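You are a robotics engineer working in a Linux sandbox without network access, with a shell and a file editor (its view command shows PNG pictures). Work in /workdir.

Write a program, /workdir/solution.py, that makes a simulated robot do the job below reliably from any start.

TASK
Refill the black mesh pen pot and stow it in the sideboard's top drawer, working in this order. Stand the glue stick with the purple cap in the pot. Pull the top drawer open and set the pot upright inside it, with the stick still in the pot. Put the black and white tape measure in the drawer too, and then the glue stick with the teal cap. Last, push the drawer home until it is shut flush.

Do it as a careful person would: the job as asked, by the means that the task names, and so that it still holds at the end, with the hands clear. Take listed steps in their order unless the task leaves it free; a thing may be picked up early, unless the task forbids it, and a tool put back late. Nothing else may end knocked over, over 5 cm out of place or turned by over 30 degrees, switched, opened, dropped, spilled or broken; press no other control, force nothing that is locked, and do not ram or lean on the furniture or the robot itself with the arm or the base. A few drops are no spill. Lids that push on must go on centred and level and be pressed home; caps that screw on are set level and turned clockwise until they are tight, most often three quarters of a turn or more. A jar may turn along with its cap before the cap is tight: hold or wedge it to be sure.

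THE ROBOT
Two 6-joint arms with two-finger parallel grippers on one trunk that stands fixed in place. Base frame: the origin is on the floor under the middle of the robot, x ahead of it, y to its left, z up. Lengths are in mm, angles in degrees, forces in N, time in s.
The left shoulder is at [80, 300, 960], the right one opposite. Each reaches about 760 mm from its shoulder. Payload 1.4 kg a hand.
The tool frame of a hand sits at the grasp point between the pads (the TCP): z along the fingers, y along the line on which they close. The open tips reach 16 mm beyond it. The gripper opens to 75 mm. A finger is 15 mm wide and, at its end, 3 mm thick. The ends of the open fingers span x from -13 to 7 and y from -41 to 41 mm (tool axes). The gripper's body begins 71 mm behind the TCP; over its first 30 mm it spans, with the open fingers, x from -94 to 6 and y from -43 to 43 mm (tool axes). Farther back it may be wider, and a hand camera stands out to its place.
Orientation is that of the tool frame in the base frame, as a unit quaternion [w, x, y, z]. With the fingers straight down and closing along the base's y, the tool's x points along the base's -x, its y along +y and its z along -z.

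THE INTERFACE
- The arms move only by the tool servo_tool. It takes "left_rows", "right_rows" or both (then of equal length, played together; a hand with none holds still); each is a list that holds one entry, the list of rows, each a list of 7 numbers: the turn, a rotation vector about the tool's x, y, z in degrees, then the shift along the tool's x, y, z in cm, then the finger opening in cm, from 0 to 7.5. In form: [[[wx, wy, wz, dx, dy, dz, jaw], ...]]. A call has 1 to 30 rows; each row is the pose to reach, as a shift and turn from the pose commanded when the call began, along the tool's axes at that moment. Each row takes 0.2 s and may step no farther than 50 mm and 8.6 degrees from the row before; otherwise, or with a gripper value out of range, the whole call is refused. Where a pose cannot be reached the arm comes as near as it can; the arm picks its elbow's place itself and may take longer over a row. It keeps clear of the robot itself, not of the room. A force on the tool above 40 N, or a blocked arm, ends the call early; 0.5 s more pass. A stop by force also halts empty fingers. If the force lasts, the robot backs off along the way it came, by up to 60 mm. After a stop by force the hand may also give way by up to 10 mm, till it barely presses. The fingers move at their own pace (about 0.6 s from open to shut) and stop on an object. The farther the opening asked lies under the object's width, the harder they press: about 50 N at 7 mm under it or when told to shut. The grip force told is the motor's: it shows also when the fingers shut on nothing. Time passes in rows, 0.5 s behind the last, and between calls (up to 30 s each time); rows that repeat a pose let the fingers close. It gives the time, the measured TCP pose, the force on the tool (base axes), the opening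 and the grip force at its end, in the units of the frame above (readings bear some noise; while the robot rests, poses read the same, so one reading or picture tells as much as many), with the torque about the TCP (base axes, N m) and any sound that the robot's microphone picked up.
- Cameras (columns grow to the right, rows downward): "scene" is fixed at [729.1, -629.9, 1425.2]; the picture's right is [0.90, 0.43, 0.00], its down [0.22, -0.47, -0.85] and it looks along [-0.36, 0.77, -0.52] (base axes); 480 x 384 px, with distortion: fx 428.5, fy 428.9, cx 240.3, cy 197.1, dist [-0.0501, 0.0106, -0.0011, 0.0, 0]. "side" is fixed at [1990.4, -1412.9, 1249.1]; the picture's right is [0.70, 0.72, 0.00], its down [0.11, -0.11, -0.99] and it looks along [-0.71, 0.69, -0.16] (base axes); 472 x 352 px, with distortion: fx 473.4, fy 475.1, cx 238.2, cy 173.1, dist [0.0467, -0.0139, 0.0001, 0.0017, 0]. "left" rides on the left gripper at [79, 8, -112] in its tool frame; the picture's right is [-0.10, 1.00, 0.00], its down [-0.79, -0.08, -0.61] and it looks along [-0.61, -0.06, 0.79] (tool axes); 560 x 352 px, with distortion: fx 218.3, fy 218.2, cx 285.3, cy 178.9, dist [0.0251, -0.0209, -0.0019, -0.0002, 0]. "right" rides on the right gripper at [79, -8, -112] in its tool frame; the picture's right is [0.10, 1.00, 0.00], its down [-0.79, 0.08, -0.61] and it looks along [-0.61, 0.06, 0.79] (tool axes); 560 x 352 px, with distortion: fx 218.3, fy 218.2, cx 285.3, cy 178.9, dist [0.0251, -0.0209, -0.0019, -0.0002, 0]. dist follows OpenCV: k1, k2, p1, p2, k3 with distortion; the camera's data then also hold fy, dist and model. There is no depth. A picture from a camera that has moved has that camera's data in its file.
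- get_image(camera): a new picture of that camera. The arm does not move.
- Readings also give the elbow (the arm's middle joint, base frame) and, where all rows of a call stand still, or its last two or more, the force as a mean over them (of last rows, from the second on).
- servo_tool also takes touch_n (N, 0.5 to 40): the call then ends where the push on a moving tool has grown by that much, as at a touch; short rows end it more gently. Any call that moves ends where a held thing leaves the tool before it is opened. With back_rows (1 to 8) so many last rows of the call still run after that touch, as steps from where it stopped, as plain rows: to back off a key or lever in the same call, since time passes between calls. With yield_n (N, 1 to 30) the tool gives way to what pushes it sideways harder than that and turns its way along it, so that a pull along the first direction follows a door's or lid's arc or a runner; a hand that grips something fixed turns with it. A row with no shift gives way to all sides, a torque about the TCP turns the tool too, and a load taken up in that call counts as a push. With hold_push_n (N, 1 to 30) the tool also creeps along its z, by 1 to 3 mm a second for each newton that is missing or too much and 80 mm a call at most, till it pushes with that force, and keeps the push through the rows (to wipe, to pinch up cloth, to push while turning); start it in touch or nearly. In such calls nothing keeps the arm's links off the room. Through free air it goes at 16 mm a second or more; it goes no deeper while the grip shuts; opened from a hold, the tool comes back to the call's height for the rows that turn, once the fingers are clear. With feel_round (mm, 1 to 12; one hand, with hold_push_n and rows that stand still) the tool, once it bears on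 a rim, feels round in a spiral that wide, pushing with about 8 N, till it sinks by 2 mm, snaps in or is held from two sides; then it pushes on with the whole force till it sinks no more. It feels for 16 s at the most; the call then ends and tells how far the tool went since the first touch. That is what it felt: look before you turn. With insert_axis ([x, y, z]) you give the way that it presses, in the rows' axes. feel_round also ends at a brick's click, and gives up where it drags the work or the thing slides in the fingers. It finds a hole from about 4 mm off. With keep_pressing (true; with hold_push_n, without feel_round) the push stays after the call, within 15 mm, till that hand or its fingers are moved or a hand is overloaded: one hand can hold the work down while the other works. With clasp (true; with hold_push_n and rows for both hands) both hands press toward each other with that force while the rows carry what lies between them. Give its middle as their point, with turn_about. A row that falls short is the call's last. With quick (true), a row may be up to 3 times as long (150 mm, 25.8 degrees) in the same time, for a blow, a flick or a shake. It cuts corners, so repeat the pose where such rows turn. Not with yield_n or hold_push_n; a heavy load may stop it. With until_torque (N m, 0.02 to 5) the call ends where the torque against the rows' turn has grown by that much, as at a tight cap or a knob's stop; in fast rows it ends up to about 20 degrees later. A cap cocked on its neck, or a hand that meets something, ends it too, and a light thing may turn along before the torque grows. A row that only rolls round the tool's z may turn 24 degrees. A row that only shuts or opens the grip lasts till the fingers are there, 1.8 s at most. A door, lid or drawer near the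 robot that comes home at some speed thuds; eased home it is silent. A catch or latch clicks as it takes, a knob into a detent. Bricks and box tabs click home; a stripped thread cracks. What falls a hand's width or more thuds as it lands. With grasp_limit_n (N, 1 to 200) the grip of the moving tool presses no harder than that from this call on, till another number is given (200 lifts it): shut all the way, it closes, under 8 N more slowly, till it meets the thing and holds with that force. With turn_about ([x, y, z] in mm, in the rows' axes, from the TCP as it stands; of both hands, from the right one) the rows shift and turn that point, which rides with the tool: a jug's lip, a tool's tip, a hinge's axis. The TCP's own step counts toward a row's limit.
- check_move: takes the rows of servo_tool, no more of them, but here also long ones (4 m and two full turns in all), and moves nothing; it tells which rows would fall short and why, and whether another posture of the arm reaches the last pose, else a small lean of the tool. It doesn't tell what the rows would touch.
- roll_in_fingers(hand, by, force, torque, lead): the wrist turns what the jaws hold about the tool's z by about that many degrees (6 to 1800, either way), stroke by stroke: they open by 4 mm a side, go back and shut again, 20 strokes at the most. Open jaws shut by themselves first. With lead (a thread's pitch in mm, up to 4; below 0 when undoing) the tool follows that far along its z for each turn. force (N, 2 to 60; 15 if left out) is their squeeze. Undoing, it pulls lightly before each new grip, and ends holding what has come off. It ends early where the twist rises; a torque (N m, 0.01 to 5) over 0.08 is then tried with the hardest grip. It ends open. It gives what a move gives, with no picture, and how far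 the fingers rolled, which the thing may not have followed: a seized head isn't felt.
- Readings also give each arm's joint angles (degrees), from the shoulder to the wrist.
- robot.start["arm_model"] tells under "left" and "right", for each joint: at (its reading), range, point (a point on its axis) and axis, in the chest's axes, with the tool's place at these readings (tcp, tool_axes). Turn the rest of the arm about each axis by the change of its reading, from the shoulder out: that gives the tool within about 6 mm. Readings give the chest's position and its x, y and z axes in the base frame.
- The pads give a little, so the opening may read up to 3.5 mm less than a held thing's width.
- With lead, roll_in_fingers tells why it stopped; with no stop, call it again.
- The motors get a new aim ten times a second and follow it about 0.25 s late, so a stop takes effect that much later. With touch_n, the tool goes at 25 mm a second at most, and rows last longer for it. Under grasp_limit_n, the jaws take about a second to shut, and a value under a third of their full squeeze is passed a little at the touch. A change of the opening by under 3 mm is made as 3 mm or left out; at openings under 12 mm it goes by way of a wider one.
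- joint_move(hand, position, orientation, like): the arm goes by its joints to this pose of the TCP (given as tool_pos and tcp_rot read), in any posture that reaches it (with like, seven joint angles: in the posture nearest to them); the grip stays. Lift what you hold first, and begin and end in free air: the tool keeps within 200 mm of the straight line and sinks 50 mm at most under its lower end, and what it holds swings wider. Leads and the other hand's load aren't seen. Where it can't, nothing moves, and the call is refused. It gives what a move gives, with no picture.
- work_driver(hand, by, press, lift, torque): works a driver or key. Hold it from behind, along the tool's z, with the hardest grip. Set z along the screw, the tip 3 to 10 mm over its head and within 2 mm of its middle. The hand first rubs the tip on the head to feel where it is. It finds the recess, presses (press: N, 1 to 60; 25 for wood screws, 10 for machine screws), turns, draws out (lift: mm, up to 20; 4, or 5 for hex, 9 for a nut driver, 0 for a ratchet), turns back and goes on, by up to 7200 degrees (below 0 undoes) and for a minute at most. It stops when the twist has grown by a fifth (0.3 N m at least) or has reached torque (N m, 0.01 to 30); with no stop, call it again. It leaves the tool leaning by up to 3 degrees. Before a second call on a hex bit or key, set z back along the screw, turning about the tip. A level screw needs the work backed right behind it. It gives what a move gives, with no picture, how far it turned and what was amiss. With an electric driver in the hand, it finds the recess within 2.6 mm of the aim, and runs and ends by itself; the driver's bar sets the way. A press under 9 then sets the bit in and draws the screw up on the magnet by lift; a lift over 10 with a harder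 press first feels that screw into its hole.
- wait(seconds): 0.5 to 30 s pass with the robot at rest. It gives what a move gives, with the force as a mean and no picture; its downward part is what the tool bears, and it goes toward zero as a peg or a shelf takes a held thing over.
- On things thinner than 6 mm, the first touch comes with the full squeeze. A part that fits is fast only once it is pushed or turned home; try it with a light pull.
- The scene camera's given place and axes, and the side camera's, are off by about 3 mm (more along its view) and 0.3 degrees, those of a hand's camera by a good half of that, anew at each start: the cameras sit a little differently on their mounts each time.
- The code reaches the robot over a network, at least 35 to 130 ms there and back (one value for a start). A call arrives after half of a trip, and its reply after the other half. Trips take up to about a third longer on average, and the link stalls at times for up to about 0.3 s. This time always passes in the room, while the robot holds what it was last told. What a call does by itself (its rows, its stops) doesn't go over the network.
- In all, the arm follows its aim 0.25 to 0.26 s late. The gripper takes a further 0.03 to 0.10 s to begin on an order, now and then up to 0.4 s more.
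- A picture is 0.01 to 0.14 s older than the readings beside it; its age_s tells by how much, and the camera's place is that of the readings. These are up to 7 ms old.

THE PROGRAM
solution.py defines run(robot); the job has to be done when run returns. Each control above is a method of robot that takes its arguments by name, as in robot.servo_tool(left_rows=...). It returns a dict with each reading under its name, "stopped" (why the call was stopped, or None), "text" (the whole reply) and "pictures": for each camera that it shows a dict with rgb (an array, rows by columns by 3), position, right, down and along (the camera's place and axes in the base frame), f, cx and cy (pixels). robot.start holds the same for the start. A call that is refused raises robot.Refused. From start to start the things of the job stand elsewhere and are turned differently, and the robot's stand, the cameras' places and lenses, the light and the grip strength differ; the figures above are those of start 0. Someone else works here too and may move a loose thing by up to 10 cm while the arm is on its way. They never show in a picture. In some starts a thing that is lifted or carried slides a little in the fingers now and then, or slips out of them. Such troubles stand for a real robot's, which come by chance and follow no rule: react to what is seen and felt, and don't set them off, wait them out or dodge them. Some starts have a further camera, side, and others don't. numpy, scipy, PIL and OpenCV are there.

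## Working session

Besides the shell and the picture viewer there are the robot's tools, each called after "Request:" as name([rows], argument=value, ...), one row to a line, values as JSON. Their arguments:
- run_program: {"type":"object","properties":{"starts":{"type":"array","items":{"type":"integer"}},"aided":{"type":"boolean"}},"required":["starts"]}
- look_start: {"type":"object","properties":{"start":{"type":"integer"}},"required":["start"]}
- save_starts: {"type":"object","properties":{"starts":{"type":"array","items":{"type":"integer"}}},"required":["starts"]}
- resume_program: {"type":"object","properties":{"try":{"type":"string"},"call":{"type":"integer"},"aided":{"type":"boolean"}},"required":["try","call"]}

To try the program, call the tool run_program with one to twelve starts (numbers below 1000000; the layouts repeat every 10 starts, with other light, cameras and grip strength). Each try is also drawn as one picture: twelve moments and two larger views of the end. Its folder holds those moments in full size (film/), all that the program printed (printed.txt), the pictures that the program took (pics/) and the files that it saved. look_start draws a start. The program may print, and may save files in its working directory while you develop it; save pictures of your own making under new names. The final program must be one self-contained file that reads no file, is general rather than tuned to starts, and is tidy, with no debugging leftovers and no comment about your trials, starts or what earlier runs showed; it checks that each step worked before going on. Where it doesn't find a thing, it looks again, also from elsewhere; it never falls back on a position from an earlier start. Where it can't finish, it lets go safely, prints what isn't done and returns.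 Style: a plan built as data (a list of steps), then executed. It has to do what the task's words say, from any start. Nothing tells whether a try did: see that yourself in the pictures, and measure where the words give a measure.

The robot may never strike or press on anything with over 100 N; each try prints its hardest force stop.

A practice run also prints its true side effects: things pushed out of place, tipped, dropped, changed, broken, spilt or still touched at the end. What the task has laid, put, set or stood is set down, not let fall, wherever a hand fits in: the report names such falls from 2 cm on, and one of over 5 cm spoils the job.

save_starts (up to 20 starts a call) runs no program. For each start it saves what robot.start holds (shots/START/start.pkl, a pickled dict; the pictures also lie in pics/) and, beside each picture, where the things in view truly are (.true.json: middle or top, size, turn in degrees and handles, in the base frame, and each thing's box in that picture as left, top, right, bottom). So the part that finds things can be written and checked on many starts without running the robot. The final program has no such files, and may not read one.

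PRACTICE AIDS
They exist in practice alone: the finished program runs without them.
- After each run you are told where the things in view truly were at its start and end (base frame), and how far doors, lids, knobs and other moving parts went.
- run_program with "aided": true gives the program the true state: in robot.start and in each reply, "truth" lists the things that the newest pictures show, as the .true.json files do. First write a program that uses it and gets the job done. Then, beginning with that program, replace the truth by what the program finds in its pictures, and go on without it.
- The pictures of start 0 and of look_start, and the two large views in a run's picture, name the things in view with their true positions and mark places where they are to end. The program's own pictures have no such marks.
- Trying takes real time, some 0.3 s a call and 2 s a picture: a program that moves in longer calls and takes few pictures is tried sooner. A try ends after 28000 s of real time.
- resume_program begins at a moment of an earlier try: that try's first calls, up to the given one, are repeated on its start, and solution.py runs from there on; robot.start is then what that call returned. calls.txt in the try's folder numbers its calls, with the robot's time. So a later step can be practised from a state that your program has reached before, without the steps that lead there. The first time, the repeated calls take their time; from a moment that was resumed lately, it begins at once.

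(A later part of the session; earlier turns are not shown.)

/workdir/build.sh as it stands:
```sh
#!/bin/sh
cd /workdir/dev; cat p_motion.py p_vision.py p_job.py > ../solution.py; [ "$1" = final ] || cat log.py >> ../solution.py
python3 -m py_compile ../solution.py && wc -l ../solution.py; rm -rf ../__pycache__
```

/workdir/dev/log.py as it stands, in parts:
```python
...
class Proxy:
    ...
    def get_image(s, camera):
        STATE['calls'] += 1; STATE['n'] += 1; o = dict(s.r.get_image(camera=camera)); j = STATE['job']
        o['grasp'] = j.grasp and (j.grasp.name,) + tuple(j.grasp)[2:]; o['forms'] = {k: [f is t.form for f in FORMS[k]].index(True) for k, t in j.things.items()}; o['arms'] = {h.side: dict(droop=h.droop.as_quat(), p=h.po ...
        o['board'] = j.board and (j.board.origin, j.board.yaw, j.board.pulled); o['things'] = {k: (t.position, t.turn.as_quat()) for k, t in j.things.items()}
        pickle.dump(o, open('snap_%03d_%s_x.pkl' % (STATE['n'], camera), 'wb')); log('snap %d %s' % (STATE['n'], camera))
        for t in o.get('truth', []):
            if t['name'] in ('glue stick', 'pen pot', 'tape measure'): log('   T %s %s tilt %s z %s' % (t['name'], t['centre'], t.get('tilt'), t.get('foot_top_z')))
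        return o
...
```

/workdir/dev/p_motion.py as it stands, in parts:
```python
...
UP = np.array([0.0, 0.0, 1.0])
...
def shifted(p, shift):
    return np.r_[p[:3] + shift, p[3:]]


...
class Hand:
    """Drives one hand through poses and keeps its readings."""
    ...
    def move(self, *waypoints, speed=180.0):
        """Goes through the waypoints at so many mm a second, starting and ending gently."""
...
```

```bash
cd /workdir; sed -n 400,780p dev/p_job.py; cat dev/log.py
```

```text
            self.pick(name, plan_drop)
        except Missing as missing:
            print(missing)
        return self.grasp is not None

    def set_down(self, grasp, foot):
        """Lowers the held thing until it bears, lets go and lifts the fingers clear."""
        hand = self.hand
        while hand.aim[2] > grasp.at(foot, 26)[2]:
            lag = hand.position[2] - hand.aim[2]
            done = hand.move(shifted(hand.aim, -min(hand.aim[2] - grasp.at(foot, 20)[2], 45) * UP), speed=60)
            self.check_grip()
            if not done or hand.position[2] - hand.aim[2] > max(lag, 0) + 14:
                hand.move(shifted(hand.aim, 70 * UP), speed=60)
                raise Trouble(f"the {grasp.name} met something on the way down")
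        heights = [hand.position[2]]
        while len(heights) < 4 or heights[-4] - heights[-1] > 3.5 and hand.force[2] < 12:
            if heights[-1] < grasp.at(foot, -35)[2]:
                raise Trouble(f"found nothing under the {grasp.name}")
            hand.move(shifted(hand.aim, -4 * UP), speed=40)
            self.check_grip()
            heights.append(hand.position[2])
        hand.move(shifted(hand.aim, 6 * UP), speed=40)
        hand.grip(min(hand.width + grasp.form.grip.release, 75))
        self.things[grasp.name] = Sighting(foot, yaws(grasp.heading)[0], 1.0, grasp.form)
        self.grasp = None
        hand.move(shifted(hand.aim, 65 * UP), speed=60)

    # The stick into the pot

    def plan_rest(self, grasp, turns, solids, load=None):
        """The heading and the place on the top, near the arm and with room all round, to set a stick down."""
        arm, board = self.hand.arm, self.board
        feet = board.point(*cuboid(board.local(self.home)[0] + np.arange(-200, 41, 40), range(70, 241, 40), (TOP_Z,)).T)
        headings = arm.azimuth(feet.T)[:, None] + turns
        ways = np.stack([grasp._replace(heading=headings).at(feet[:, None], above) for above in (0, 110)], -2)
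        room, reach = distance(feet, self.neighbours(grasp.name)), np.linalg.norm(feet - arm.base, axis=1)
        liking = 0.3 * np.minimum(room, 110) - 200 * (room < 35) - 0.1 * np.abs(reach - 400)
        merits = merit(arm, ways, 34, solids, load) + liking[:, None] - 0.03 * np.abs(headings - grasp.heading)
        place, turn = np.unravel_index(merits.argmax(), merits.shape)
        return merits.max(), grasp._replace(heading=headings[place, turn]), feet[place]

    def plan_standing(self, grasp):
        """A lying stick is stood up by a quarter turn about the jaws' line.

        If the wrist cannot make that turn, the stick is first laid across the arm's direction.
        """
        name = grasp.name
        cap_ahead = abs(wrap(yaw_of(self.things[name].turn) - grasp.heading)) < 90
        upright = grasp._replace(form=FORMS[name][0], lean=grasp.lean + (90 if cap_ahead else -90), height=CAP_GRIP)
        standing = self.plan_rest(upright, np.arange(-120, 121, 15), self.solids(name))
        if standing[0] > 10:
            return standing
        rating, across, foot = self.plan_rest(grasp, (-100, -85, 85, 100), self.neighbours(name), grasp.load())
        return rating - 100, across, foot

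    def stand_up(self):
        _, grasp, foot = self.plan_standing(self.grasp)
        self.travel(self.hand, grasp.at(foot, 110))
        self.hand.settle(grasp.at(foot, 40))
        self.set_down(grasp, foot)

    def plan_insertion(self, grasp):
        """The rating of the best heading for lowering the held stick into the pot, and the grasp turned to it."""
        if not grasp.form.is_round:
            return self.plan_standing(grasp)
        arm, foot = self.hand.arm, self.things["pot"].position + POT_FLOOR * UP
        turns = np.arange(-90, 91, 10)
        grasps = [grasp._replace(heading=arm.azimuth(foot) + turn) for turn in turns]
        ways = [[g.at(foot), g.at(foot, 120), self.pot_look(g)] for g in grasps]
        merits = merit(arm, ways, 34, self.solids("pot", grasp.name)) - 0.05 * np.abs(turns)
        return merits.max(), grasps[merits.argmax()]

    def pot_look(self, grasp):
        """A pose from which the pot shows beside the held stick."""
        foot = self.things["pot"].position - 75 * heading_vector(grasp.heading + 90)
        look = look_pose(foot + 50 * UP, grasp.at(foot, 130)[2], grasp.heading, grasp.lean, 13)
        return within_reach(self.hand.arm, look)

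    def fill_pot(self, name):
        """Takes the stick, standing it up first if it lies, and lowers it into the pot."""
        if "pot" not in self.things:
            self.seek("pot")
        for _ in range(5):
            if not self.grasp and not self.take(name, self.plan_insertion):
                return
            if self.grasp.form.is_round:
                break
            self.stand_up()
        else:
            raise Trouble(f"the {name} does not stay standing")
        hand = self.hand
        for _ in range(5):
            self.grasp = self.plan_insertion(self.grasp)[1]
            self.travel(hand, self.pot_look(self.grasp))
            if not self.look_over("pot"):
                continue
            hand.settle(shifted(self.grasp.at(self.things["pot"].position, 122),
                                -70 * heading_vector(self.grasp.heading + 40)), speed=90)
            self.check_grip()
            if self.spot("pot", self.view(), self.around("pot", 20), 0.35):
                break
        else:
            raise Trouble("cannot get over the pot")
        foot = self.things["pot"].position
        hand.settle(self.grasp.at(foot, 118))
        self.set_down(self.grasp, np.r_[foot[:2], TOP_Z + POT_FLOOR])
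        del self.things[name]

    def pot_filled(self, name):
        """The stick's cap shows within the pot's rim."""
        for turn in (0, -30, 30):
            self.look_down(self.things["pot"].position + 50 * UP, 975, turn)
            view = self.view()
            if self.spot("pot", view, self.around("pot", 140)) and self.spot_stick_in_pot(view):
                return True
        self.fallen.add(name)
        return False

    # The drawer

    def use_drawer_hand(self):
        """Takes the arm that has the most room in front of the sideboard."""
        self.use(min(self.hands, key=lambda hand: self.board.local(hand.arm.base)[1]))

    def spot_knobs(self, reach=(72, 20, 54)):
        """The shut drawer's knob among the others, from one place or another in front of them; or None."""
        hand, board = self.hand, self.board
        hand.jaw = 62.0
        for u, back in ((0, 220), (90, 250), (-90, 190)):
            self.travel(hand, pose(board.point(u, -back, KNOB_Z + 100), board.yaw + 90, 45))
            knobs = sight_knobs(self.view(), board, "knobs", board.point(0.0, 0.0, KNOB_Z), reach, 0.45)
            if knobs:
                return knobs
        return None

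    def attitudes(self):
        """Headings, leans and banks in which the hand may take the knob."""
        arm, ahead = self.hand.arm, self.board.yaw + 90
        return [np.array([ahead - arm.sign * turn, lean, bank]) for turn, lean, bank in
                itertools.product((-5, 0, 5, 10), (57, 62, 67, 72), range(-45, 46, 9))]

    def pull_length(self, start):
        """How far the arm can draw the knob back from this pose."""
        lengths = np.arange(0, 286, 5)
        spare, gap = margins(self.hand.arm, np.array([shifted(start, -d * self.board.v) for d in lengths]), 40, [TRUNK])
        return lengths[max(np.argmin(np.r_[(spare > 3) & (gap > 10), False]) - 1, 0)]

    def open_drawer(self):
        """Steers the fingers round the knob by the hand's camera, and draws it out as far as the arm can."""
        if self.board.pulled > ENOUGH_PULL:
            return
        self.use_drawer_hand()
        hand, board = self.hand, self.board
        seen = board.pulled < 20 and self.spot_knobs()
        knob = seen.position if seen else board.point(0.0, -board.pulled, KNOB_Z)
        hand.jaw = 62.0
        poses = np.array([np.r_[board.point(0.0, -4.0, KNOB_Z), attitude] for attitude in self.attitudes()])
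        spare, gap = margins(hand.arm, poses, 62, board.solids(knob=False))
        merits = (np.minimum([self.pull_length(p) for p in poses], 270) + 6 * np.minimum(gap, 8)
                  + np.minimum(spare, 10) - 0.2 * np.abs(poses[:, 5]))
        attitude = poses[merits.argmax(), 3:]
        self.travel(hand, np.r_[knob - 85 * board.v, attitude])
        for short in (85, 38, 4):
            for _ in range(3):
                hand.settle(np.r_[knob - short * board.v, attitude])
                seen = sight_knobs(self.view(), board, "knob", knob, (42, 40, 42) if short > 50 else (18, 0, 18), 0.4)
                if seen is None:
                    hand.move(shifted(hand.aim, (short - 85) * board.v), speed=60)
                    raise Trouble("lost sight of the drawer's knob")
                knob = seen.position
                if np.linalg.norm(knob - short * board.v - hand.position) < 4 + short / 4:
                    break
        hand.grip(0)
        if abs(hand.width - KNOB_WIDTH) < 5:
            start = hand.position
            hand.move(shifted(hand.aim, -min(self.pull_length(hand.aim), 285 - board.pulled) * board.v), speed=80)
            hand.move(shifted(hand.aim, 0.6 * ((hand.position - hand.aim[:3]) @ board.v) * board.v), speed=40)
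            board.pulled += (start - hand.position) @ board.v
        held = abs(hand.width - KNOB_WIDTH) < 5
        hand.grip(70)
        away = np.cross(hand.axes[:, 1], board.v)
        away *= np.sign(away[2]) / np.linalg.norm(away)
        hand.move(shifted(hand.aim, 50 * away - 14 * board.v), speed=60)
        self.travel(hand, hand.rest)
        if not held:
            raise Trouble("the fingers did not hold the drawer's knob")

    def drawer_views(self):
        """Views down into the open drawer, by the hand that is to fill it."""
        board = self.board
        if self.on_top():
            self.use_nearest(self.things[self.on_top()[0]].position)
        self.hand.jaw, arm = 75.0, self.hand.arm
        for u, turn, height in ((20.0, 0, 900), (-40.0, 25, 880), (60.0, -25, 920)):
            middle = board.point(u, (INSIDE_V[0] - board.pulled) / 2, FLOOR_Z)
            self.travel(self.hand, within_reach(arm, look_pose(middle, height, arm.azimuth(middle) + turn, 5, 16)))
            yield self.view()

    def drawer_open(self):
        """Measures the opening as the arm that is to fill the drawer sees it."""
        board = self.board
        for view in self.drawer_views():
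            top = sight_edge(view, board, TOP_V[0] + np.arange(-45.0, 46.0, 2), 778)
            if top is None:
                continue
            offset = top - TOP_V[0]
            front = sight_edge(view, board, FRONT_V + offset - board.pulled + np.arange(-30.0, 41.0, 2), 777)
            if front is not None:
                board.origin, board.pulled = board.point(0.0, offset, 0.0), FRONT_V + offset - front
                self.clutter = sight_clutter(view, board)
                return board.pulled > ENOUGH_PULL
        return False

    def room(self, points):
        """How far points of the drawer's floor are from what lay there before."""
        return np.linalg.norm(points[:, None] - self.clutter, axis=2).min(1, initial=99)

    def plan_place(self, grasp):
        """The clear place on the drawer's floor nearest to the wished one, with its rating and the grasp for it."""
        arm, board = self.hand.arm, self.board
        places = cuboid(range(-70, 111, 15), np.arange(100, min(board.pulled - 30, 225), 12), (FLOOR_Z,))
        feet = board.point(*(places - [0, board.pulled, 0]).T)
        room = self.room(feet) - sum(grasp.form.tiers[0][:2])
        liking = np.minimum(room, 15) - 0.2 * np.linalg.norm(places[:, :2] - WISHED_PLACES[grasp.name], axis=1)
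        headings = arm.azimuth(feet.T)[:, None] + np.arange(-45, 46, 15)
        ways = grasp._replace(heading=headings).way_in(feet[:, None])
        opening = np.mean(grasp.form.grip.widths) + grasp.form.grip.release
        merits = merit(arm, ways, opening, self.solids(grasp.name), grasp.load(), ample=25)
        place, turn = np.unravel_index((merits + liking[:, None]).argmax(), merits.shape)
        return merits[place, turn] + liking[place], grasp._replace(heading=headings[place, turn]), feet[place]

    def stow(self, name):
        """Takes a thing off the top and sets it down in the drawer."""
        if not self.grasp and not self.take(name, self.plan_place):
            return
        rating, self.grasp, foot = self.plan_place(self.grasp)
        if rating < -70:
            raise Trouble(f"no room for the {name} in the drawer")
        hand, way = self.hand, self.grasp.way_in(foot)
        self.travel(hand, way[0])
        hand.move(*way[1:3], speed=90)
        hand.settle(way[3])
        self.check_grip()
        self.set_down(self.grasp, foot)
        hand.move(*way[1::-1], speed=120)

    def stowed(self, name):
        """The thing shows where it was set down or, if it fell, anywhere on the drawer's floor."""
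        placed, floor = self.things.get(name), self.board.floor()
        places, sure = (self.around(name, 50), 0.36) if placed else (floor[self.room(floor) > 25], None)
        for view in self.drawer_views():
            if self.spot(name, view, places, sure) and (name != "pot" or self.spot_stick_in_pot(view)):
                self.things[name] = placed or self.things[name]
                return True
        self.things.pop(name, None)
        self.fallen.add(name)
        return False

    def plan_push(self):
        """The first pose of the push, and its change for each mm.

        The hand lies on its side, so that its knuckles stay clear of the overhanging top,
        and swivels on its fingertips as the arm stretches.
        """
        board, arm = self.board, self.hand.arm

        def at(u, v, turn, tilt):
            heading = board.yaw + 90 + arm.sign * (90 - turn)
            return pose(board.point(-arm.sign * u, PUSHED_V + v, 730.0), heading, 0, -arm.sign * tilt)

        options = cuboid((0, 55, 110, 150), (0, 10, 20, 25), (-10, 0, 10))
        ways = np.array([np.linspace(at(u, -board.pulled - 45, first, tilt), at(u, 45, last, tilt), 7)
                         for tilt in (60, 70, 80) for u, first, last in options])
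        spare, gap = (values.min(1) for values in margins(arm, ways, 0, [TRUNK]))
        swivel = np.abs(ways[:, -1, 3] - ways[:, 0, 3])
        way = ways[np.argmax(np.minimum(spare, 16) + np.minimum(gap, 40) + 0.4 * np.abs(ways[:, 0, 5]) - 0.05 * swivel)]
        return way[0], (way[-1] - way[0]) / (board.pulled + 90)

    def shut_drawer(self):
        """Pushes on the drawer's front with the shut fingertips, and eases it home."""
        self.use_drawer_hand()
        hand, board = self.hand, self.board
        start, onward = self.plan_push()
        hand.jaw = 0.0
        self.travel(hand, start)
        hand.clicked &= board.pulled == 0
        steps_after_click = 5 if board.pulled else 25
        for _ in range(50):
            left = PUSHED_V - board.local(hand.position)[1]
            step, speed = (min(left - 25, 100), 35) if left > 35 else (2.5 if hand.clicked else 4, 20)
            steps_after_click -= hand.clicked
            done = hand.move(hand.aim + step * onward, speed=speed)
            pressing = left < 35 and hand.force @ board.v < (-22 if hand.clicked else -27)
            if pressing or not done or not steps_after_click or left < -45:
                break
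        board.pulled = 0.0 if hand.clicked else max(PUSHED_V - board.local(hand.position)[1], 0.0)
        lag = (hand.aim[:3] - hand.position) @ board.v
        hand.move(shifted(hand.aim, -(lag + 45) * board.v), speed=60)

    def drawer_shut(self):
        """The catch has clicked, and the drawer's knob stands in line with the others."""
        return self.hand.clicked and self.spot_knobs() is not None

    # Start and end

    def let_go(self):
        """Sets what is held back down where it was taken, and takes the hands clear."""
        if self.grasp:
            foot = self.things[self.grasp.name].position
            self.travel(self.hand, self.grasp.at(foot, 110))
            self.set_down(self.grasp, foot)
        self.clear_hands()

    def clear_hands(self):
        for hand in self.hands:
            self.travel(hand, hand.rest)

    def find_sideboard(self):
        """Takes the sideboard's line from its outline, and its middle from a close look at the knobs."""
        for hand in self.hands:
            hand.move(shifted(hand.aim, max(1000 - hand.aim[2], 0) * UP), hand.rest)
        for camera in ["scene"] + [name for name in self.robot.start["pictures"] if name != "scene"]:
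            board = self.board = sight_sideboard(self.view(camera))
            if board:
                self.use_drawer_hand()
                board.origin = board.point(board.local(self.hand.arm.base)[0] + 80, 0.0, 0.0)
                knobs = self.spot_knobs((450, 80, 54))
                if knobs:
                    break
        else:
            raise Trouble("cannot make out the sideboard")
        # The outline is the more exact of the two, but it may be far off if the robot hides most of it.
        (u, v, _), skew = board.local(knobs.position), wrap(yaw_of(knobs.turn) - board.yaw)
        doubt = max(ramp(abs(skew), 3, 5), ramp(abs(v), 40, 60))
        self.board = Sideboard(board.point(u, doubt * v, 0.0), board.yaw + doubt * skew)

    def find_things(self):
        self.seek("bottle", "sponge", "pot", "purple stick", "teal stick", "tape")
        self.home = self.things["purple stick"].position


# ---------------------------------------------------------------- the plan

Step = namedtuple("Step", "words action check things", defaults=(None, ()))
Step.__doc__ = "An action raises Trouble if it fails; the check, if there is one, then looks at what came of it."

PLAN = [
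    Step("find the sideboard", Job.find_sideboard),
    Step("find the things on it", Job.find_things),
    Step("stand the purple glue stick in the pot", Job.fill_pot, Job.pot_filled, ("purple stick",)),
    Step("pull the top drawer open", Job.open_drawer, Job.drawer_open),
    Step("set the pot in the drawer", Job.stow, Job.stowed, ("pot",)),
    Step("put the tape measure in the drawer", Job.stow, Job.stowed, ("tape",)),
    Step("put the teal glue stick in the drawer", Job.stow, Job.stowed, ("teal stick",)),
    Step("push the drawer shut", Job.shut_drawer, Job.drawer_shut),
    Step("take the hands clear", Job.clear_hands),
]


def carry_out(job, step):
    """Takes a step, again if need be, and tells whether it worked."""
    for _ in range(6):
        try:
            step.action(job, *step.things)
            if step.check is None or step.check(job, *step.things):
                return True
            print(f"{step.words}: the check failed")
        except (Trouble, job.robot.Refused) as trouble:
            print(f"{step.words}: {trouble}")
    return False


def run(robot):
    """Works through the plan, and stops safely at a step that will not work."""
    job = Job(robot)
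    for index, step in enumerate(PLAN):
        if not carry_out(job, step):
            carry_out(job, Step("let go", Job.let_go))
            print("Not done: " + "; ".join(later.words for later in PLAN[index:]))
            return


# ==== practice logging ====
import pickle, traceback, functools
LOG = open('log.txt', 'w'); STATE = dict(depth=0, n=0, calls=0)
def fmt(x):
    if isinstance(x, Sighting): return 'S(%s yaw%.0f tilt%.0f q%.2f)' % (('lying ' if x.form and not any(x.form is f[0] for f in FORMS.values()) else '') + fmt(x.position), yaw_of(x.turn), np.degrees(np.arccos(min(1, x.turn.apply(UP)[2]))), x.quality)
    if isinstance(x, Form): return 'form'
    if isinstance(x, np.ndarray): return '[' + ' '.join('%.1f' % v for v in x.ravel()[:6]) + ']'
    if isinstance(x, (float, np.floating)): return '%.1f' % x
    if isinstance(x, (tuple, list)): return '(' + ','.join(fmt(v) for v in x[:6]) + ')'
    if isinstance(x, Hand): return x.side
    if isinstance(x, (str, int, bool, np.bool_, np.integer)) or x is None: return str(x)
    return '.'
def log(t): LOG.write(' ' * STATE['depth'] + t + '\n'); LOG.flush()
def traced(cls, name, enter=True, extra=None):
    f = getattr(cls, name)
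    @functools.wraps(f)
    def g(self, *a, **k):
        if enter: log('> %s %s' % (name, fmt(a)))
        STATE['depth'] += 1
        try: r = f(self, *a, **k)
        except Trouble as e:
            if not getattr(e, 'told', 0): log('!! TROUBLE %s' % e); e.told = 1
            raise
        finally: STATE['depth'] -= 1
        if r is not None or not enter or extra: log('< %s %s %s %s' % (name, '' if enter else fmt(a), fmt(r), extra(self, *a) if extra else ''))
        return r
    setattr(cls, name, g)
for n in 'stand_up seek look_over close_in pick set_down travel'.split(): traced(Job, n)
traced(Job, 'plan_grasp', False)
traced(Job, 'spot', False, lambda s, n, *a: fmt(s.things.get(n)) + ' raw ' + fmt(STATE.get('raw')) + ' droop ' + fmt(s.hand.droop.as_rotvec(degrees=True)))
traced(Job, 'spot_stick_in_pot', False, lambda s, *a: fmt(s.stick_offset) + ' raw ' + fmt(STATE.get('raw')))
_search = search
def search(*a, **k): STATE['raw'] = r = _search(*a, **k); return r
_knobs = sight_knobs
def sight_knobs(*a): r = _knobs(*a); log('knob %s raw %s' % (fmt(r), fmt(STATE.get('raw')))); return r
_edge = sight_edge
def sight_edge(*a): r = _edge(*a); log('edge %s' % fmt(r)); return r
def stepped(f):
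    def g(job, *a):
        log('=== %s %s' % (f.__name__, fmt(a))); r = f(job, *a)
        log('=== %s -> %s board %s' % (f.__name__, r, job.board and fmt((job.board.origin, job.board.yaw, job.board.pulled)))); return r
    return g
PLAN = [s._replace(action=stepped(s.action), check=s.check and stepped(s.check)) for s in PLAN]
_play = Hand.play
def play(self, poses, **k):
    cl = np.linalg.norm(self.arm.unstretched(poses) - poses, axis=1).max(); poses_ = poses; poses = self.arm.unstretched(poses)
    r = _play(self, poses_, **k); o = STATE['reply']
    g = STATE['job'].grasp if 'job' in STATE else None; held = ''
    if g and 'truth' in o:
        c = [t for t in o['truth'] if t['name'] in ('glue stick', 'pen pot', 'tape measure') and np.linalg.norm(t['centre'] - self.position) < 90]
        held = ''.join(' H[%s %s/%s]' % (t['name'][:3], fmt((t['centre'] - self.position) @ self.axes), t.get('tilt')) for t in c)
    log('%s #%d t%.0f aim %s err %s F %s w%.1f %s %s%s' % (self.side[0], STATE['calls'], o['clock'], fmt(poses[-1]), fmt(self.position - poses[-1][:3]), fmt(self.force), self.width, o.get('heard', ''), (o['stopped'] or '')[:110] + ('OUT OF REACH' if 'out of reach' in o['text'] else ''), held + ('' if r else ' RESYNC') + (' CLAMP %.0f' % cl if cl > 0.3 else '')))
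    return r
Hand.play = play
_init = Job.__init__
def init(self, robot): _init(self, robot); STATE['job'] = self
Job.__init__ = init
class Proxy:
    def __init__(s, r): s.r = r; s.start = r.start; s.Refused = r.Refused
    def joint_move(s, **k):
        STATE['calls'] += 1; log('joint_move')
        try: return s.r.joint_move(**k)
        except s.Refused as e: log('REFUSED %s' % e); raise
    def servo_tool(s, **k): STATE['calls'] += 1; STATE['reply'] = o = s.r.servo_tool(**k); return o
    def get_image(s, camera):
        STATE['calls'] += 1; STATE['n'] += 1; o = dict(s.r.get_image(camera=camera)); j = STATE['job']
        o['grasp'] = j.grasp and (j.grasp.name,) + tuple(j.grasp)[2:]; o['forms'] = {k: [f is t.form for f in FORMS[k]].index(True) for k, t in j.things.items()}; o['arms'] = {h.side: dict(droop=h.droop.as_quat(), p=h.position, R=h.axes, width=h.width, aim=h.aim) for h in j.hands}
        o['board'] = j.board and (j.board.origin, j.board.yaw, j.board.pulled); o['things'] = {k: (t.position, t.turn.as_quat()) for k, t in j.things.items()}
        pickle.dump(o, open('snap_%03d_%s_x.pkl' % (STATE['n'], camera), 'wb')); log('snap %d %s' % (STATE['n'], camera))
        for t in o.get('truth', []):
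            if t['name'] in ('glue stick', 'pen pot', 'tape measure'): log('   T %s %s tilt %s z %s' % (t['name'], t['centre'], t.get('tilt'), t.get('foot_top_z')))
        return o
_run = run
def run(robot):
    try: _run(Proxy(robot))
    except Exception: log(traceback.format_exc()); print(traceback.format_exc()[-600:])
```

View /workdir/runs/033_start303/film.png

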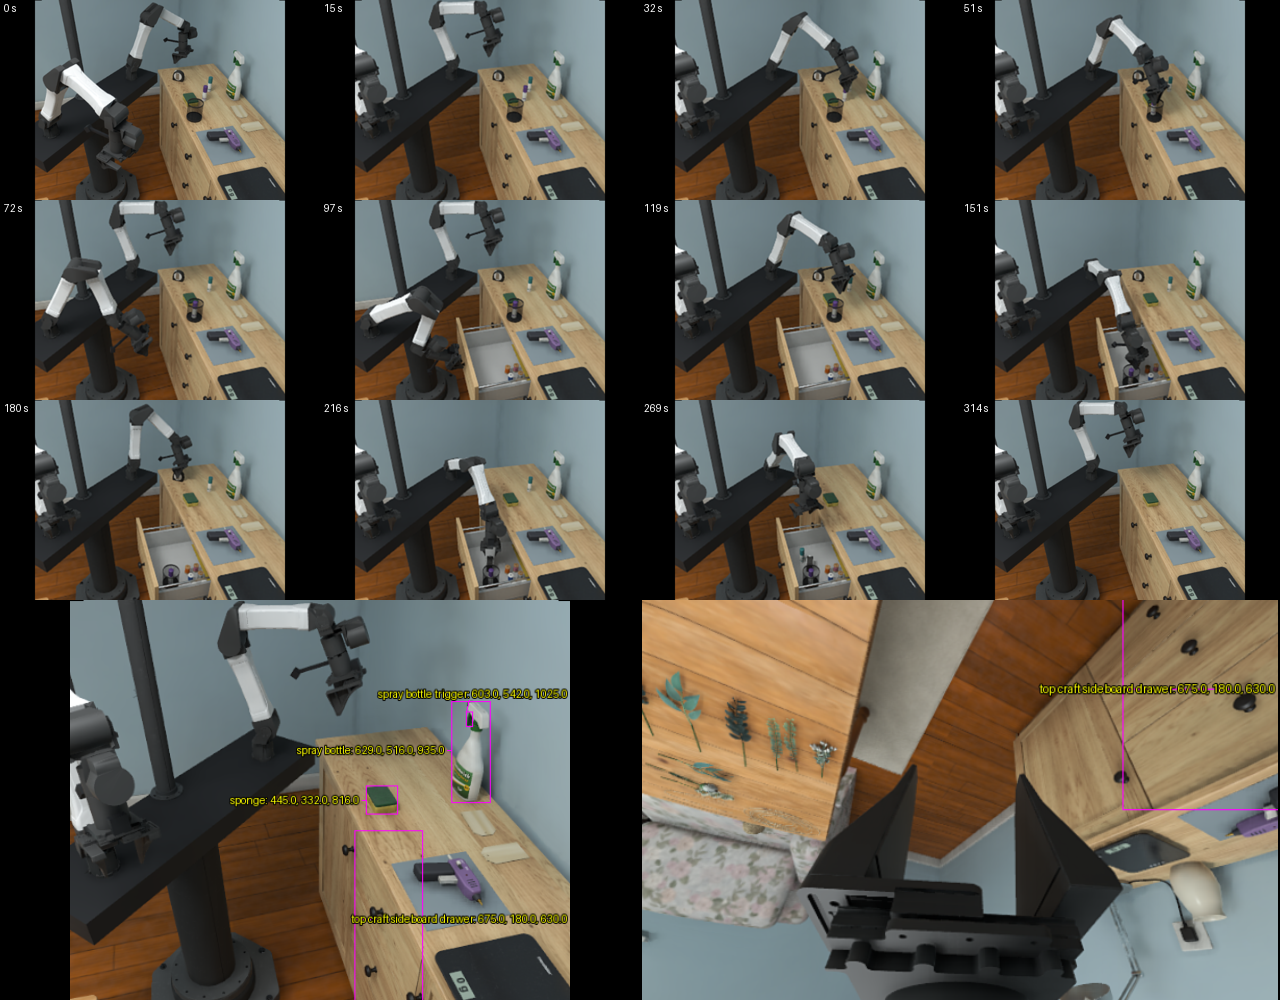

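```bash
cd /workdir; cp solution.py dev/solution_run033.py; for f in job motion vision; do cp dev/p_$f.py dev/p_${f}_v4.py; done; ./build.sh; cat dev/t37.py
```

```text
1517 ../solution.py
import re,glob,numpy as np,collections
R=collections.defaultdict(list)
for f in sorted(glob.glob('/workdir/runs/02[0169]_*/log.txt')+glob.glob('/workdir/runs/03*/log.txt')):
    L=open(f,errors='replace').read().split('\n')
    for i,l in enumerate(L):
        if '> set_down' not in l: continue
        rows=[]
        for m in L[i+1:]:
            k=re.match(r'\s*([lr]) #\d+ t\d+ aim \[(.*?)\] err \[(.*?)\] F \[(.*?)\] w([\d.]+)',m)
            if not k: break
            aim,err,F=(np.array(k[j].split(),float) for j in (2,3,4))
            if rows and aim[2]>rows[-1][0]: break
            rows.append((aim[2],aim[2]+err[2],F[2]))
        if len(rows)<3: continue
        a=np.array(rows); s=np.nonzero(np.abs(np.diff(a[:,0])+4)<.2)[0]
        if len(s)<3: continue
        a=a[s[0]:]; free=a[:-4,2] if len(a)>4 else a[:1,2]
        R[l.split('(')[2].split(',')[0]].append((a[-1,2]-a[0,2],a[-1,2],(free-a[0,2]).max(),free.max(),len(a),a[-1,1]-a[-1,0]-(a[0,1]-a[0,0]),(a[:max(len(a)-4,1),1]-a[:max(len(a)-4,1),0]).max()-(a[0,1]-a[0,0])))
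np.set_printoptions(precision=1,suppress=True)
for n,v in R.items(): print(n,len(v)); print(np.percentile(v,[0,10,50,90,100],axis=0).T)
```

Request:
run_program(starts=[303], aided=true)

```text
start 303: the program ran to its end; ended at 350 s after 203 calls; force stops 0; side effects: none; picture: runs/034_start303/film.png
truly, at the start (base frame, mm): glue stick middle [506.0, 390.0, 848.0], turned -155.0 degrees; pen pot middle [526.0, 212.0, 849.0], turned 141.0 degrees; top craft sideboard drawer middle [675.0, 180.0, 630.0], slid to 0.0 (shut 0.0, open 308.0); tape measure middle [271.0, 517.0, 833.0], turned -173.0 degrees; glue stick middle [492.0, 498.0, 848.0], turned -178.0 degrees; sponge middle [445.0, 332.0, 816.0]; spray bottle trigger middle [603.0, 542.0, 1025.0], turned to -0.0 degrees (shut 0.0, open 20.0); spray bottle middle [629.0, 516.0, 935.0], turned -45.0 degrees
truly, at the end (base frame, mm): glue stick middle [712.0, 110.0, 628.0], turned -177.0 degrees; pen pot middle [719.0, 108.0, 624.0], turned 142.0 degrees; top craft sideboard drawer middle [675.0, 180.0, 630.0], slid to -0.0 (shut 0.0, open 308.0); tape measure middle [669.0, 210.0, 609.0], turned 118.0 degrees; glue stick middle [612.0, 207.0, 624.0], turned 72.0 degrees; sponge middle [445.0, 332.0, 816.0]; spray bottle trigger middle [603.0, 542.0, 1025.0], turned to -0.0 degrees (shut 0.0, open 20.0); spray bottle middle [629.0, 516.0, 935.0], turned -45.0 degrees
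truly, parts that move: top craft sideboard drawer slides from 0 (shut) to 308 (open) mm: 0 at the start, 0 to 259.8 on the way, -0 at the end; spray bottle trigger turns from 0 (shut) to 20 (open) degrees: -0 at the start, -0 to -0 on the way, -0 at the end; glue gun trigger slides from 0 (shut) to 10 (open) mm: -0 at the start, -0 to -0 on the way, -0 at the end; hot glue stick slides from 0 (shut) to 29 (open) mm: 0 at the start, 0 to 0 on the way, 0 at the end; glue gun switch slides from 0 (shut) to 10 (open) mm: 0 at the start, 0 to 0 on the way, 0 at the end; middle craft sideboard drawer slides from 0 (shut) to 308 (open) mm: 0 at the start, 0 to 0 on the way, 0 at the end; craft scale tare button slides from 0 (shut) to 2 (open) mm: -0 at the start, -0 to -0 on the way, -0 at the end; left craft sideboard door turns from 0 (shut) to 108 (open) degrees: 0 at the start, 0 to 0 on the way, 0 at the end
```

```bash
cd /workdir; grep -a -A18 '> set_down' runs/034_start303/log.txt | grep -av '^ *T ' | cut -c1-170; python3 dev/t37.py; head -45 runs/033_start303/calls.txt
```

```text
> set_down ((purple stick,form,-11.3,25,0.0,77.6),[522.3 211.6 804.0])
 l #28 t52 aim [522.3 211.6 946.7 -11.3 25.0 0.0] err [-1.0 0.1 -0.0] F [3.1 -1.3 0.5] w23.5   H[glu [18.5 -1.1 23.1]/2]
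 l #29 t54 aim [522.3 211.6 901.7 -11.3 25.0 0.0] err [-1.0 0.2 5.1] F [0.0 -0.6 1.2] w23.5   H[glu [18.8 -1.2 23.0]/1] H[pen [20.6 1.1 54.2]/0]
 l #30 t55 aim [522.3 211.6 897.7 -11.3 25.0 0.0] err [-1.1 0.2 6.2] F [0.3 -1.1 0.6] w23.5   H[glu [18.8 -1.2 23.1]/1] H[pen [19.2 1.1 51.6]/0]
 l #31 t56 aim [522.3 211.6 893.7 -11.3 25.0 0.0] err [-1.2 0.0 5.3] F [-0.5 -0.4 1.5] w23.5   H[glu [18.7 -1.0 23.2]/1] H[pen [17.0 1.2 47.3]/0]
 l #32 t57 aim [522.3 211.6 889.7 -11.3 25.0 0.0] err [-0.8 0.2 4.9] F [0.2 0.1 1.7] w23.5   H[glu [18.9 -1.3 22.7]/1] H[pen [15.5 0.9 43.1]/0]
 l #33 t58 aim [522.3 211.6 885.7 -11.3 25.0 0.0] err [-0.7 0.4 5.0] F [0.0 0.0 1.5] w23.5   H[glu [19.0 -1.5 22.8]/1] H[pen [13.8 0.8 39.6]/0]
 l #34 t59 aim [522.3 211.6 881.7 -11.3 25.0 0.0] err [-0.7 0.1 6.0] F [0.2 -0.3 1.3] w23.5   H[glu [19.0 -1.2 22.8]/1] H[pen [12.6 1.1 36.8]/0]
 l #35 t60 aim [522.3 211.6 877.7 -11.3 25.0 0.0] err [-0.6 0.2 5.5] F [-0.2 0.3 1.9] w23.5   H[glu [19.3 -1.4 23.2]/1] H[pen [10.8 0.9 32.7]/0]
 l #36 t61 aim [522.3 211.6 873.7 -11.3 25.0 0.0] err [-0.0 -0.3 7.7] F [0.4 -0.8 2.9] w23.5   H[glu [18.7 -0.7 22.6]/1] H[pen [10.7 1.4 30.8]/0]
 l #37 t62 aim [522.3 211.6 869.7 -11.3 25.0 0.0] err [2.3 -0.4 11.7] F [2.5 -0.7 4.7] w23.5   H[glu [18.2 -1.5 22.7]/1] H[pen [13.1 1.1 29.7]/0]
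 l #38 t63 aim [522.3 211.6 865.7 -11.3 25.0 0.0] err [4.9 -0.8 15.5] F [0.8 -0.4 4.7] w23.5   H[glu [19.0 -1.2 22.0]/1] H[pen [15.7 0.9 28.2]/0]
 l #39 t64 aim [522.3 211.6 871.7 -11.3 25.0 0.0] err [5.0 -0.7 9.7] F [0.3 0.1 3.0] w23.5   H[glu [19.1 -1.3 22.2]/1] H[pen [15.8 0.8 28.3]/0]
 l #40 t65 aim [522.3 211.6 871.7 -11.3 25.0 0.0] err [2.9 -0.6 8.0] F [-0.5 -0.9 1.7] w33.5   H[glu [17.0 -0.0 22.5]/0] H[pen [13.1 1.1 27.8]/0]
 l #41 t68 aim [522.3 211.6 936.7 -11.3 25.0 0.0] err [-2.1 0.2 -8.1] F [0.3 0.0 -2.6] w33.5  
=== fill_pot -> None board ([552.6 87.2 0.0],-45.3,0.0)
=== pot_filled (purple stick)
> travel (left,[476.8 220.3 975.0 -10.8 15.0 0.0])
 l #42 t69 aim [476.8 220.3 975.0 -10.8 15.0 0.0] err [-0.5 -0.1 -5.9] F [2.5 -1.0 -0.5] w33.5  
--
> set_down ((pot,form,-8.4,30,39.0,84.8),[527.8 -71.0 576.0])
 l #108 t177 aim [540.3 -36.3 684.2 -8.4 30.0 0.0] err [-7.5 4.2 -2.0] F [-6.5 3.6 0.8] w5.4   H[glu [21.8 -37.9 26.3]/3] H[pen [17.3 -38.9 33.2]/3]
 l #109 t178 aim [540.3 -36.3 680.2 -8.4 30.0 0.0] err [-7.9 4.3 -2.7] F [-6.3 4.5 1.0] w5.4   H[glu [21.5 -37.9 26.7]/3] H[pen [17.1 -39.0 33.7]/3]
 l #110 t179 aim [540.3 -36.3 676.2 -8.4 30.0 0.0] err [-7.0 4.2 -2.7] F [-7.1 5.1 0.6] w5.4   H[glu [21.5 -37.8 26.8]/3] H[pen [17.8 -39.9 33.4]/3]
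 l #111 t180 aim [540.3 -36.3 672.2 -8.4 30.0 0.0] err [-8.0 4.9 -3.6] F [-6.4 4.2 1.5] w5.4   H[glu [22.3 -37.7 26.4]/3] H[pen [17.7 -39.7 33.4]/3]
 l #112 t181 aim [540.3 -36.3 668.2 -8.4 30.0 0.0] err [-6.9 4.2 -1.8] F [-4.5 1.8 0.5] w5.4   H[glu [21.6 -37.8 26.7]/3] H[pen [17.0 -39.8 33.7]/3]
 l #113 t182 aim [540.3 -36.3 664.2 -8.4 30.0 0.0] err [-5.3 3.0 0.2] F [-7.0 4.1 1.2] w5.4   H[glu [21.5 -37.4 26.9]/3] H[pen [16.5 -39.4 33.0]/3]
 l #114 t183 aim [540.3 -36.3 660.2 -8.4 30.0 0.0] err [-3.0 1.0 4.6] F [1.9 -2.2 -0.2] w5.4   H[glu [22.2 -37.3 27.0]/3] H[pen [17.3 -39.3 33.2]/3]
 l #115 t184 aim [540.3 -36.3 656.2 -8.4 30.0 0.0] err [-1.3 -0.2 7.7] F [-6.3 4.6 4.1] w5.4   H[glu [21.7 -37.9 26.4]/3] H[pen [16.9 -38.9 32.6]/3]
 l #116 t185 aim [540.3 -36.3 662.2 -8.4 30.0 0.0] err [-1.1 -0.0 2.1] F [-1.1 -1.4 0.2] w5.4   H[glu [22.0 -38.1 26.7]/3] H[pen [17.3 -39.1 32.9]/3]
 l #117 t186 aim [540.3 -36.3 662.2 -8.4 30.0 0.0] err [-1.2 -0.2 -0.6] F [2.3 -1.9 -0.9] w19.4   H[glu [21.6 -38.8 26.2]/0] H[pen [17.4 -39.8 33.3]/0]
 l #118 t188 aim [540.3 -36.3 727.2 -8.4 30.0 0.0] err [-2.6 1.3 -10.4] F [5.2 -3.6 -3.3] w19.4  
l #119 t191 aim [479.1 -24.4 920.8 -8.4 30.0 0.0] err [-1.3 1.8 -12.0] F [0.3 -0.7 -1.0] w19.4  
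=== stow -> None board ([549.1 83.6 0.0],-45.3,259.9)
=== stowed (pot)
> travel (left,[427.8 40.9 900.0 -35.2 5.0 0.0])
 l #120 t194 aim [427.8 40.9 900.0 -35.2 5.0 0.0] err [0.5 -2.0 4.3] F [-3.0 1.2 -0.2] w74.5  
snap 26 left
--
> set_down ((tape,form,-62.9,20,0.0,47.5),[479.6 28.9 576.0])
 l #141 t235 aim [488.1 23.7 648.9 -62.9 20.0 0.0] err [-8.1 4.1 -5.3] F [-3.5 3.3 -0.5] w31.6   H[tap [7.8 0.8 12.8]/3]
 l #142 t236 aim [488.1 23.7 644.9 -62.9 20.0 0.0] err [-8.2 4.9 -4.9] F [-4.0 3.3 0.3] w31.6   H[tap [7.6 -0.3 13.3]/3]
 l #143 t236 aim [488.1 23.7 640.9 -62.9 20.0 0.0] err [-8.4 4.8 -4.9] F [-4.4 1.8 -0.8] w31.6   H[tap [7.6 -0.1 13.3]/3]
 l #144 t237 aim [488.1 23.7 636.9 -62.9 20.0 0.0] err [-9.5 5.5 -5.9] F [-4.4 2.9 -0.2] w31.6   H[tap [7.8 0.2 13.2]/3]
 l #145 t238 aim [488.1 23.7 632.9 -62.9 20.0 0.0] err [-8.6 5.1 -4.8] F [-4.8 4.1 0.2] w31.6   H[tap [7.0 -0.1 12.5]/3]
 l #146 t239 aim [488.1 23.7 628.9 -62.9 20.0 0.0] err [-8.1 4.8 -3.7] F [-5.1 3.3 1.1] w31.6   H[tap [7.1 0.5 12.6]/3]
 l #147 t240 aim [488.1 23.7 624.9 -62.9 20.0 0.0] err [-5.5 3.0 -0.3] F [-3.6 1.7 1.6] w31.6   H[tap [7.4 -0.2 12.9]/2]
 l #148 t241 aim [488.1 23.7 620.9 -62.9 20.0 0.0] err [-3.6 2.2 3.3] F [-4.5 3.6 2.3] w31.6   H[tap [7.1 -0.2 12.5]/2]
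 l #149 t242 aim [488.1 23.7 616.9 -62.9 20.0 0.0] err [-2.6 1.0 7.1] F [-8.2 3.7 5.1] w31.6   H[tap [6.9 0.7 12.4]/2]
 l #150 t243 aim [488.1 23.7 622.9 -62.9 20.0 0.0] err [-2.5 0.8 1.5] F [0.1 0.5 1.6] w31.6   H[tap [7.2 0.7 12.7]/2]
 l #151 t245 aim [488.1 23.7 622.9 -62.9 20.0 0.0] err [-0.8 -0.2 1.5] F [0.4 -0.6 0.3] w47.8   H[tap [8.4 -0.9 13.3]/1]
 l #152 t247 aim [488.1 23.7 687.9 -62.9 20.0 0.0] err [-2.5 1.1 -8.4] F [4.0 -2.3 -2.0] w47.8  
l #153 t250 aim [454.5 77.9 883.5 -62.9 20.0 0.0] err [-2.0 -0.2 -8.3] F [3.1 -2.2 -0.8] w47.8  
=== stow -> None board ([549.1 83.6 0.0],-45.3,259.9)
=== stowed (tape)
> travel (left,[427.8 40.9 900.0 -35.2 5.0 0.0])
 l #154 t252 aim [427.8 40.9 900.0 -35.2 5.0 0.0] err [-0.8 1.1 1.5] F [-4.1 3.5 -1.4] w74.8  
snap 31 left
--
> set_down ((teal stick,form,-82.9,30,0.0,77.4),[424.4 16.5 576.0])
 l #172 t287 aim [422.5 16.6 673.4 -82.9 30.0 0.0] err [-3.1 1.6 1.9] F [-2.4 1.5 1.9] w23.2   H[glu [23.6 1.0 21.4]/2]
 l #173 t288 aim [422.5 16.6 669.4 -82.9 30.0 0.0] err [-3.9 2.2 0.6] F [-2.9 2.4 1.9] w23.2   H[glu [22.9 0.8 21.5]/2]
 l #174 t289 aim [422.5 16.6 665.4 -82.9 30.0 0.0] err [-3.2 1.4 1.5] F [-0.5 1.2 1.5] w23.2   H[tap [28.3 66.6 49.9]/1] H[glu [23.5 1.2 21.0]/2]
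 l #175 t290 aim [422.5 16.6 661.4 -82.9 30.0 0.0] err [-1.4 0.7 3.3] F [-2.8 2.2 2.6] w23.2   H[tap [28.3 64.7 47.7]/1] H[glu [23.2 1.2 20.9]/3]
 l #176 t291 aim [422.5 16.6 657.4 -82.9 30.0 0.0] err [-1.0 0.7 2.9] F [-1.7 1.6 2.0] w23.2   H[tap [26.3 64.1 44.1]/1] H[glu [22.7 0.6 21.9]/3]
 l #177 t292 aim [422.5 16.6 653.4 -82.9 30.0 0.0] err [-2.0 0.9 2.4] F [-3.3 2.1 2.5] w23.2   H[tap [23.8 65.1 40.3]/1] H[glu [23.1 0.7 21.1]/3]
 l #178 t293 aim [422.5 16.6 649.4 -82.9 30.0 0.0] err [-2.1 1.0 4.8] F [-2.8 1.9 4.3] w23.2   H[tap [22.8 65.3 38.8]/1] H[glu [23.2 0.8 21.5]/3]
 l #179 t294 aim [422.5 16.6 645.4 -82.9 30.0 0.0] err [-0.1 -0.4 8.8] F [-3.3 2.7 5.4] w23.2   H[tap [24.4 63.3 38.1]/1] H[glu [22.8 0.7 21.7]/3]
 l #180 t295 aim [422.5 16.6 641.4 -82.9 30.0 0.0] err [2.0 -2.2 12.5] F [-4.2 2.3 6.9] w23.2   H[tap [26.1 61.4 36.8]/1] H[glu [22.5 0.6 21.4]/2]
 l #181 t296 aim [422.5 16.6 647.4 -82.9 30.0 0.0] err [2.1 -2.4 6.9] F [0.5 0.8 3.7] w23.2   H[tap [26.6 61.3 37.1]/1] H[glu [23.0 0.5 21.6]/2]
 l #182 t297 aim [422.5 16.6 647.4 -82.9 30.0 0.0] err [1.3 -1.8 5.7] F [-0.5 0.7 2.3] w33.2   H[tap [25.3 62.1 36.4]/1] H[glu [22.4 3.3 20.6]/0]
 l #183 t300 aim [422.5 16.6 712.4 -82.9 30.0 0.0] err [-1.7 0.4 -6.1] F [4.1 -1.3 -1.9] w33.2  
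l #184 t303 aim [417.5 71.1 913.4 -82.9 30.0 0.0] err [-1.8 1.5 -9.1] F [-1.6 0.5 -2.1] w33.2  
=== stow -> None board ([549.1 83.6 0.0],-45.3,259.9)
=== stowed (teal stick)
> travel (left,[427.8 40.9 900.0 -35.2 5.0 0.0])
 l #185 t306 aim [427.8 40.9 900.0 -35.2 5.0 0.0] err [-0.7 0.8 1.7] F [-9.9 6.4 -2.6] w74.8  
snap 35 left
purple stick 57
[[ 1.2  2.2  4.4  7.3 26.2]
 [ 2.5  3.6  5.5  8.5 29.6]
 [ 0.   0.1  0.9  1.7  9.8]
 [ 0.4  1.4  2.   2.6 13.2]
 [ 7.   9.  10.  11.  14. ]
 [ 7.8  8.3 10.5 16.5 28.3]
 [ 0.   0.   0.6  6.9 20.1]]
pot 48
[[ 0.4  1.5  2.7  4.1  5.3]
 [ 1.   2.   3.6  4.3  5.6]
 [ 0.   0.   0.6  1.9  3. ]
 [ 0.3  1.   1.4  2.5  3.8]
 [ 7.   7.7  8.   9.   9. ]
 [ 6.5  7.4  9.9 11.7 12.5]
 [ 0.   0.   0.6  1.6  3.7]]
tape 47
[[ 1.8  2.7  4.   6.4  9.7]
 [ 1.7  2.9  4.1  6.6  9.7]
 [ 0.   0.   0.8  2.5  3.2]
 [-0.2  0.2  0.8  1.8  2.6]
 [ 6.   7.   8.   9.  10. ]
 [ 6.5  8.3  9.7 11.7 13.1]
 [ 0.   0.   0.3  1.1  2. ]]
teal stick 46
[[ 3.2  4.   5.6  8.4 10.4]
 [ 4.7  5.7  7.7 10.3 12.5]
 [ 0.   0.   0.7  1.4  2.2]
 [ 1.7  2.   2.6  3.4  4.3]
 [ 5.   9.   9.  10.  11. ]
 [ 8.3  8.7 10.1 11.9 15.1]
 [ 0.   0.   0.3  1.2  3.2]]
1 3.2 s servo_tool
2 5.9 s servo_tool
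3 6.0 s get_image
4 10.2 s servo_tool
5 10.3 s get_image
6 14.9 s servo_tool
7 14.9 s get_image
8 21.8 s servo_tool
9 21.8 s get_image
10 24.4 s servo_tool
11 25.9 s servo_tool
12 26.9 s servo_tool
13 26.9 s get_image
14 29.0 s servo_tool
15 30.0 s servo_tool
16 30.0 s get_image
17 31.9 s servo_tool
18 33.9 s servo_tool
19 36.2 s servo_tool
20 39.5 s servo_tool
21 39.5 s get_image
22 41.8 s servo_tool
23 42.7 s servo_tool
24 42.8 s get_image
25 45.3 s servo_tool
26 47.3 s servo_tool
27 49.2 s servo_tool
28 50.2 s servo_tool
29 51.1 s servo_tool
30 52.1 s servo_tool
31 53.0 s servo_tool
32 54.0 s servo_tool
33 54.9 s servo_tool
34 55.9 s servo_tool
35 56.8 s servo_tool
36 57.8 s servo_tool
37 58.7 s servo_tool
38 60.3 s servo_tool
39 62.6 s servo_tool
40 64.5 s servo_tool
41 64.5 s get_image
42 67.6 s servo_tool
43 71.7 s servo_tool
44 71.7 s get_image
45 74.3 s servo_tool
```

```bash
cd /workdir; cat dev/p_motion.py > solution.py; cat >> solution.py <<'E'


def run(robot):
    h = Hand(robot, "left")
    h.jaw = 0.0
    np.set_printoptions(precision=1, suppress=True)
    def tell(o):
        print(o["clock"], h.position, h.force, h.width, o["left_joint angles"], [(t["name"], t["centre"], t.get("tilt")) for t in o.get("truth", []) if t["name"] in ("glue stick", "pen pot", "tape measure")])
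    tell(robot.start)
    print(robot.start["text"][:600])
    robot.get_image(camera="left"); tell(robot.get_image(camera="scene"))
    st = robot.servo_tool
    last = {}
    class P:
        Refused = robot.Refused
        def servo_tool(s, **k):
            last["o"] = st(**k); return last["o"]
        def joint_move(s, **k): return robot.joint_move(**k)
    h.robot = P()
    for _ in range(11):
        h.move(shifted(h.aim, -4 * UP), speed=40)
        tell(last["o"])
    robot.get_image(camera="left"); tell(robot.get_image(camera="scene"))
E
```

```text
(no output)
```

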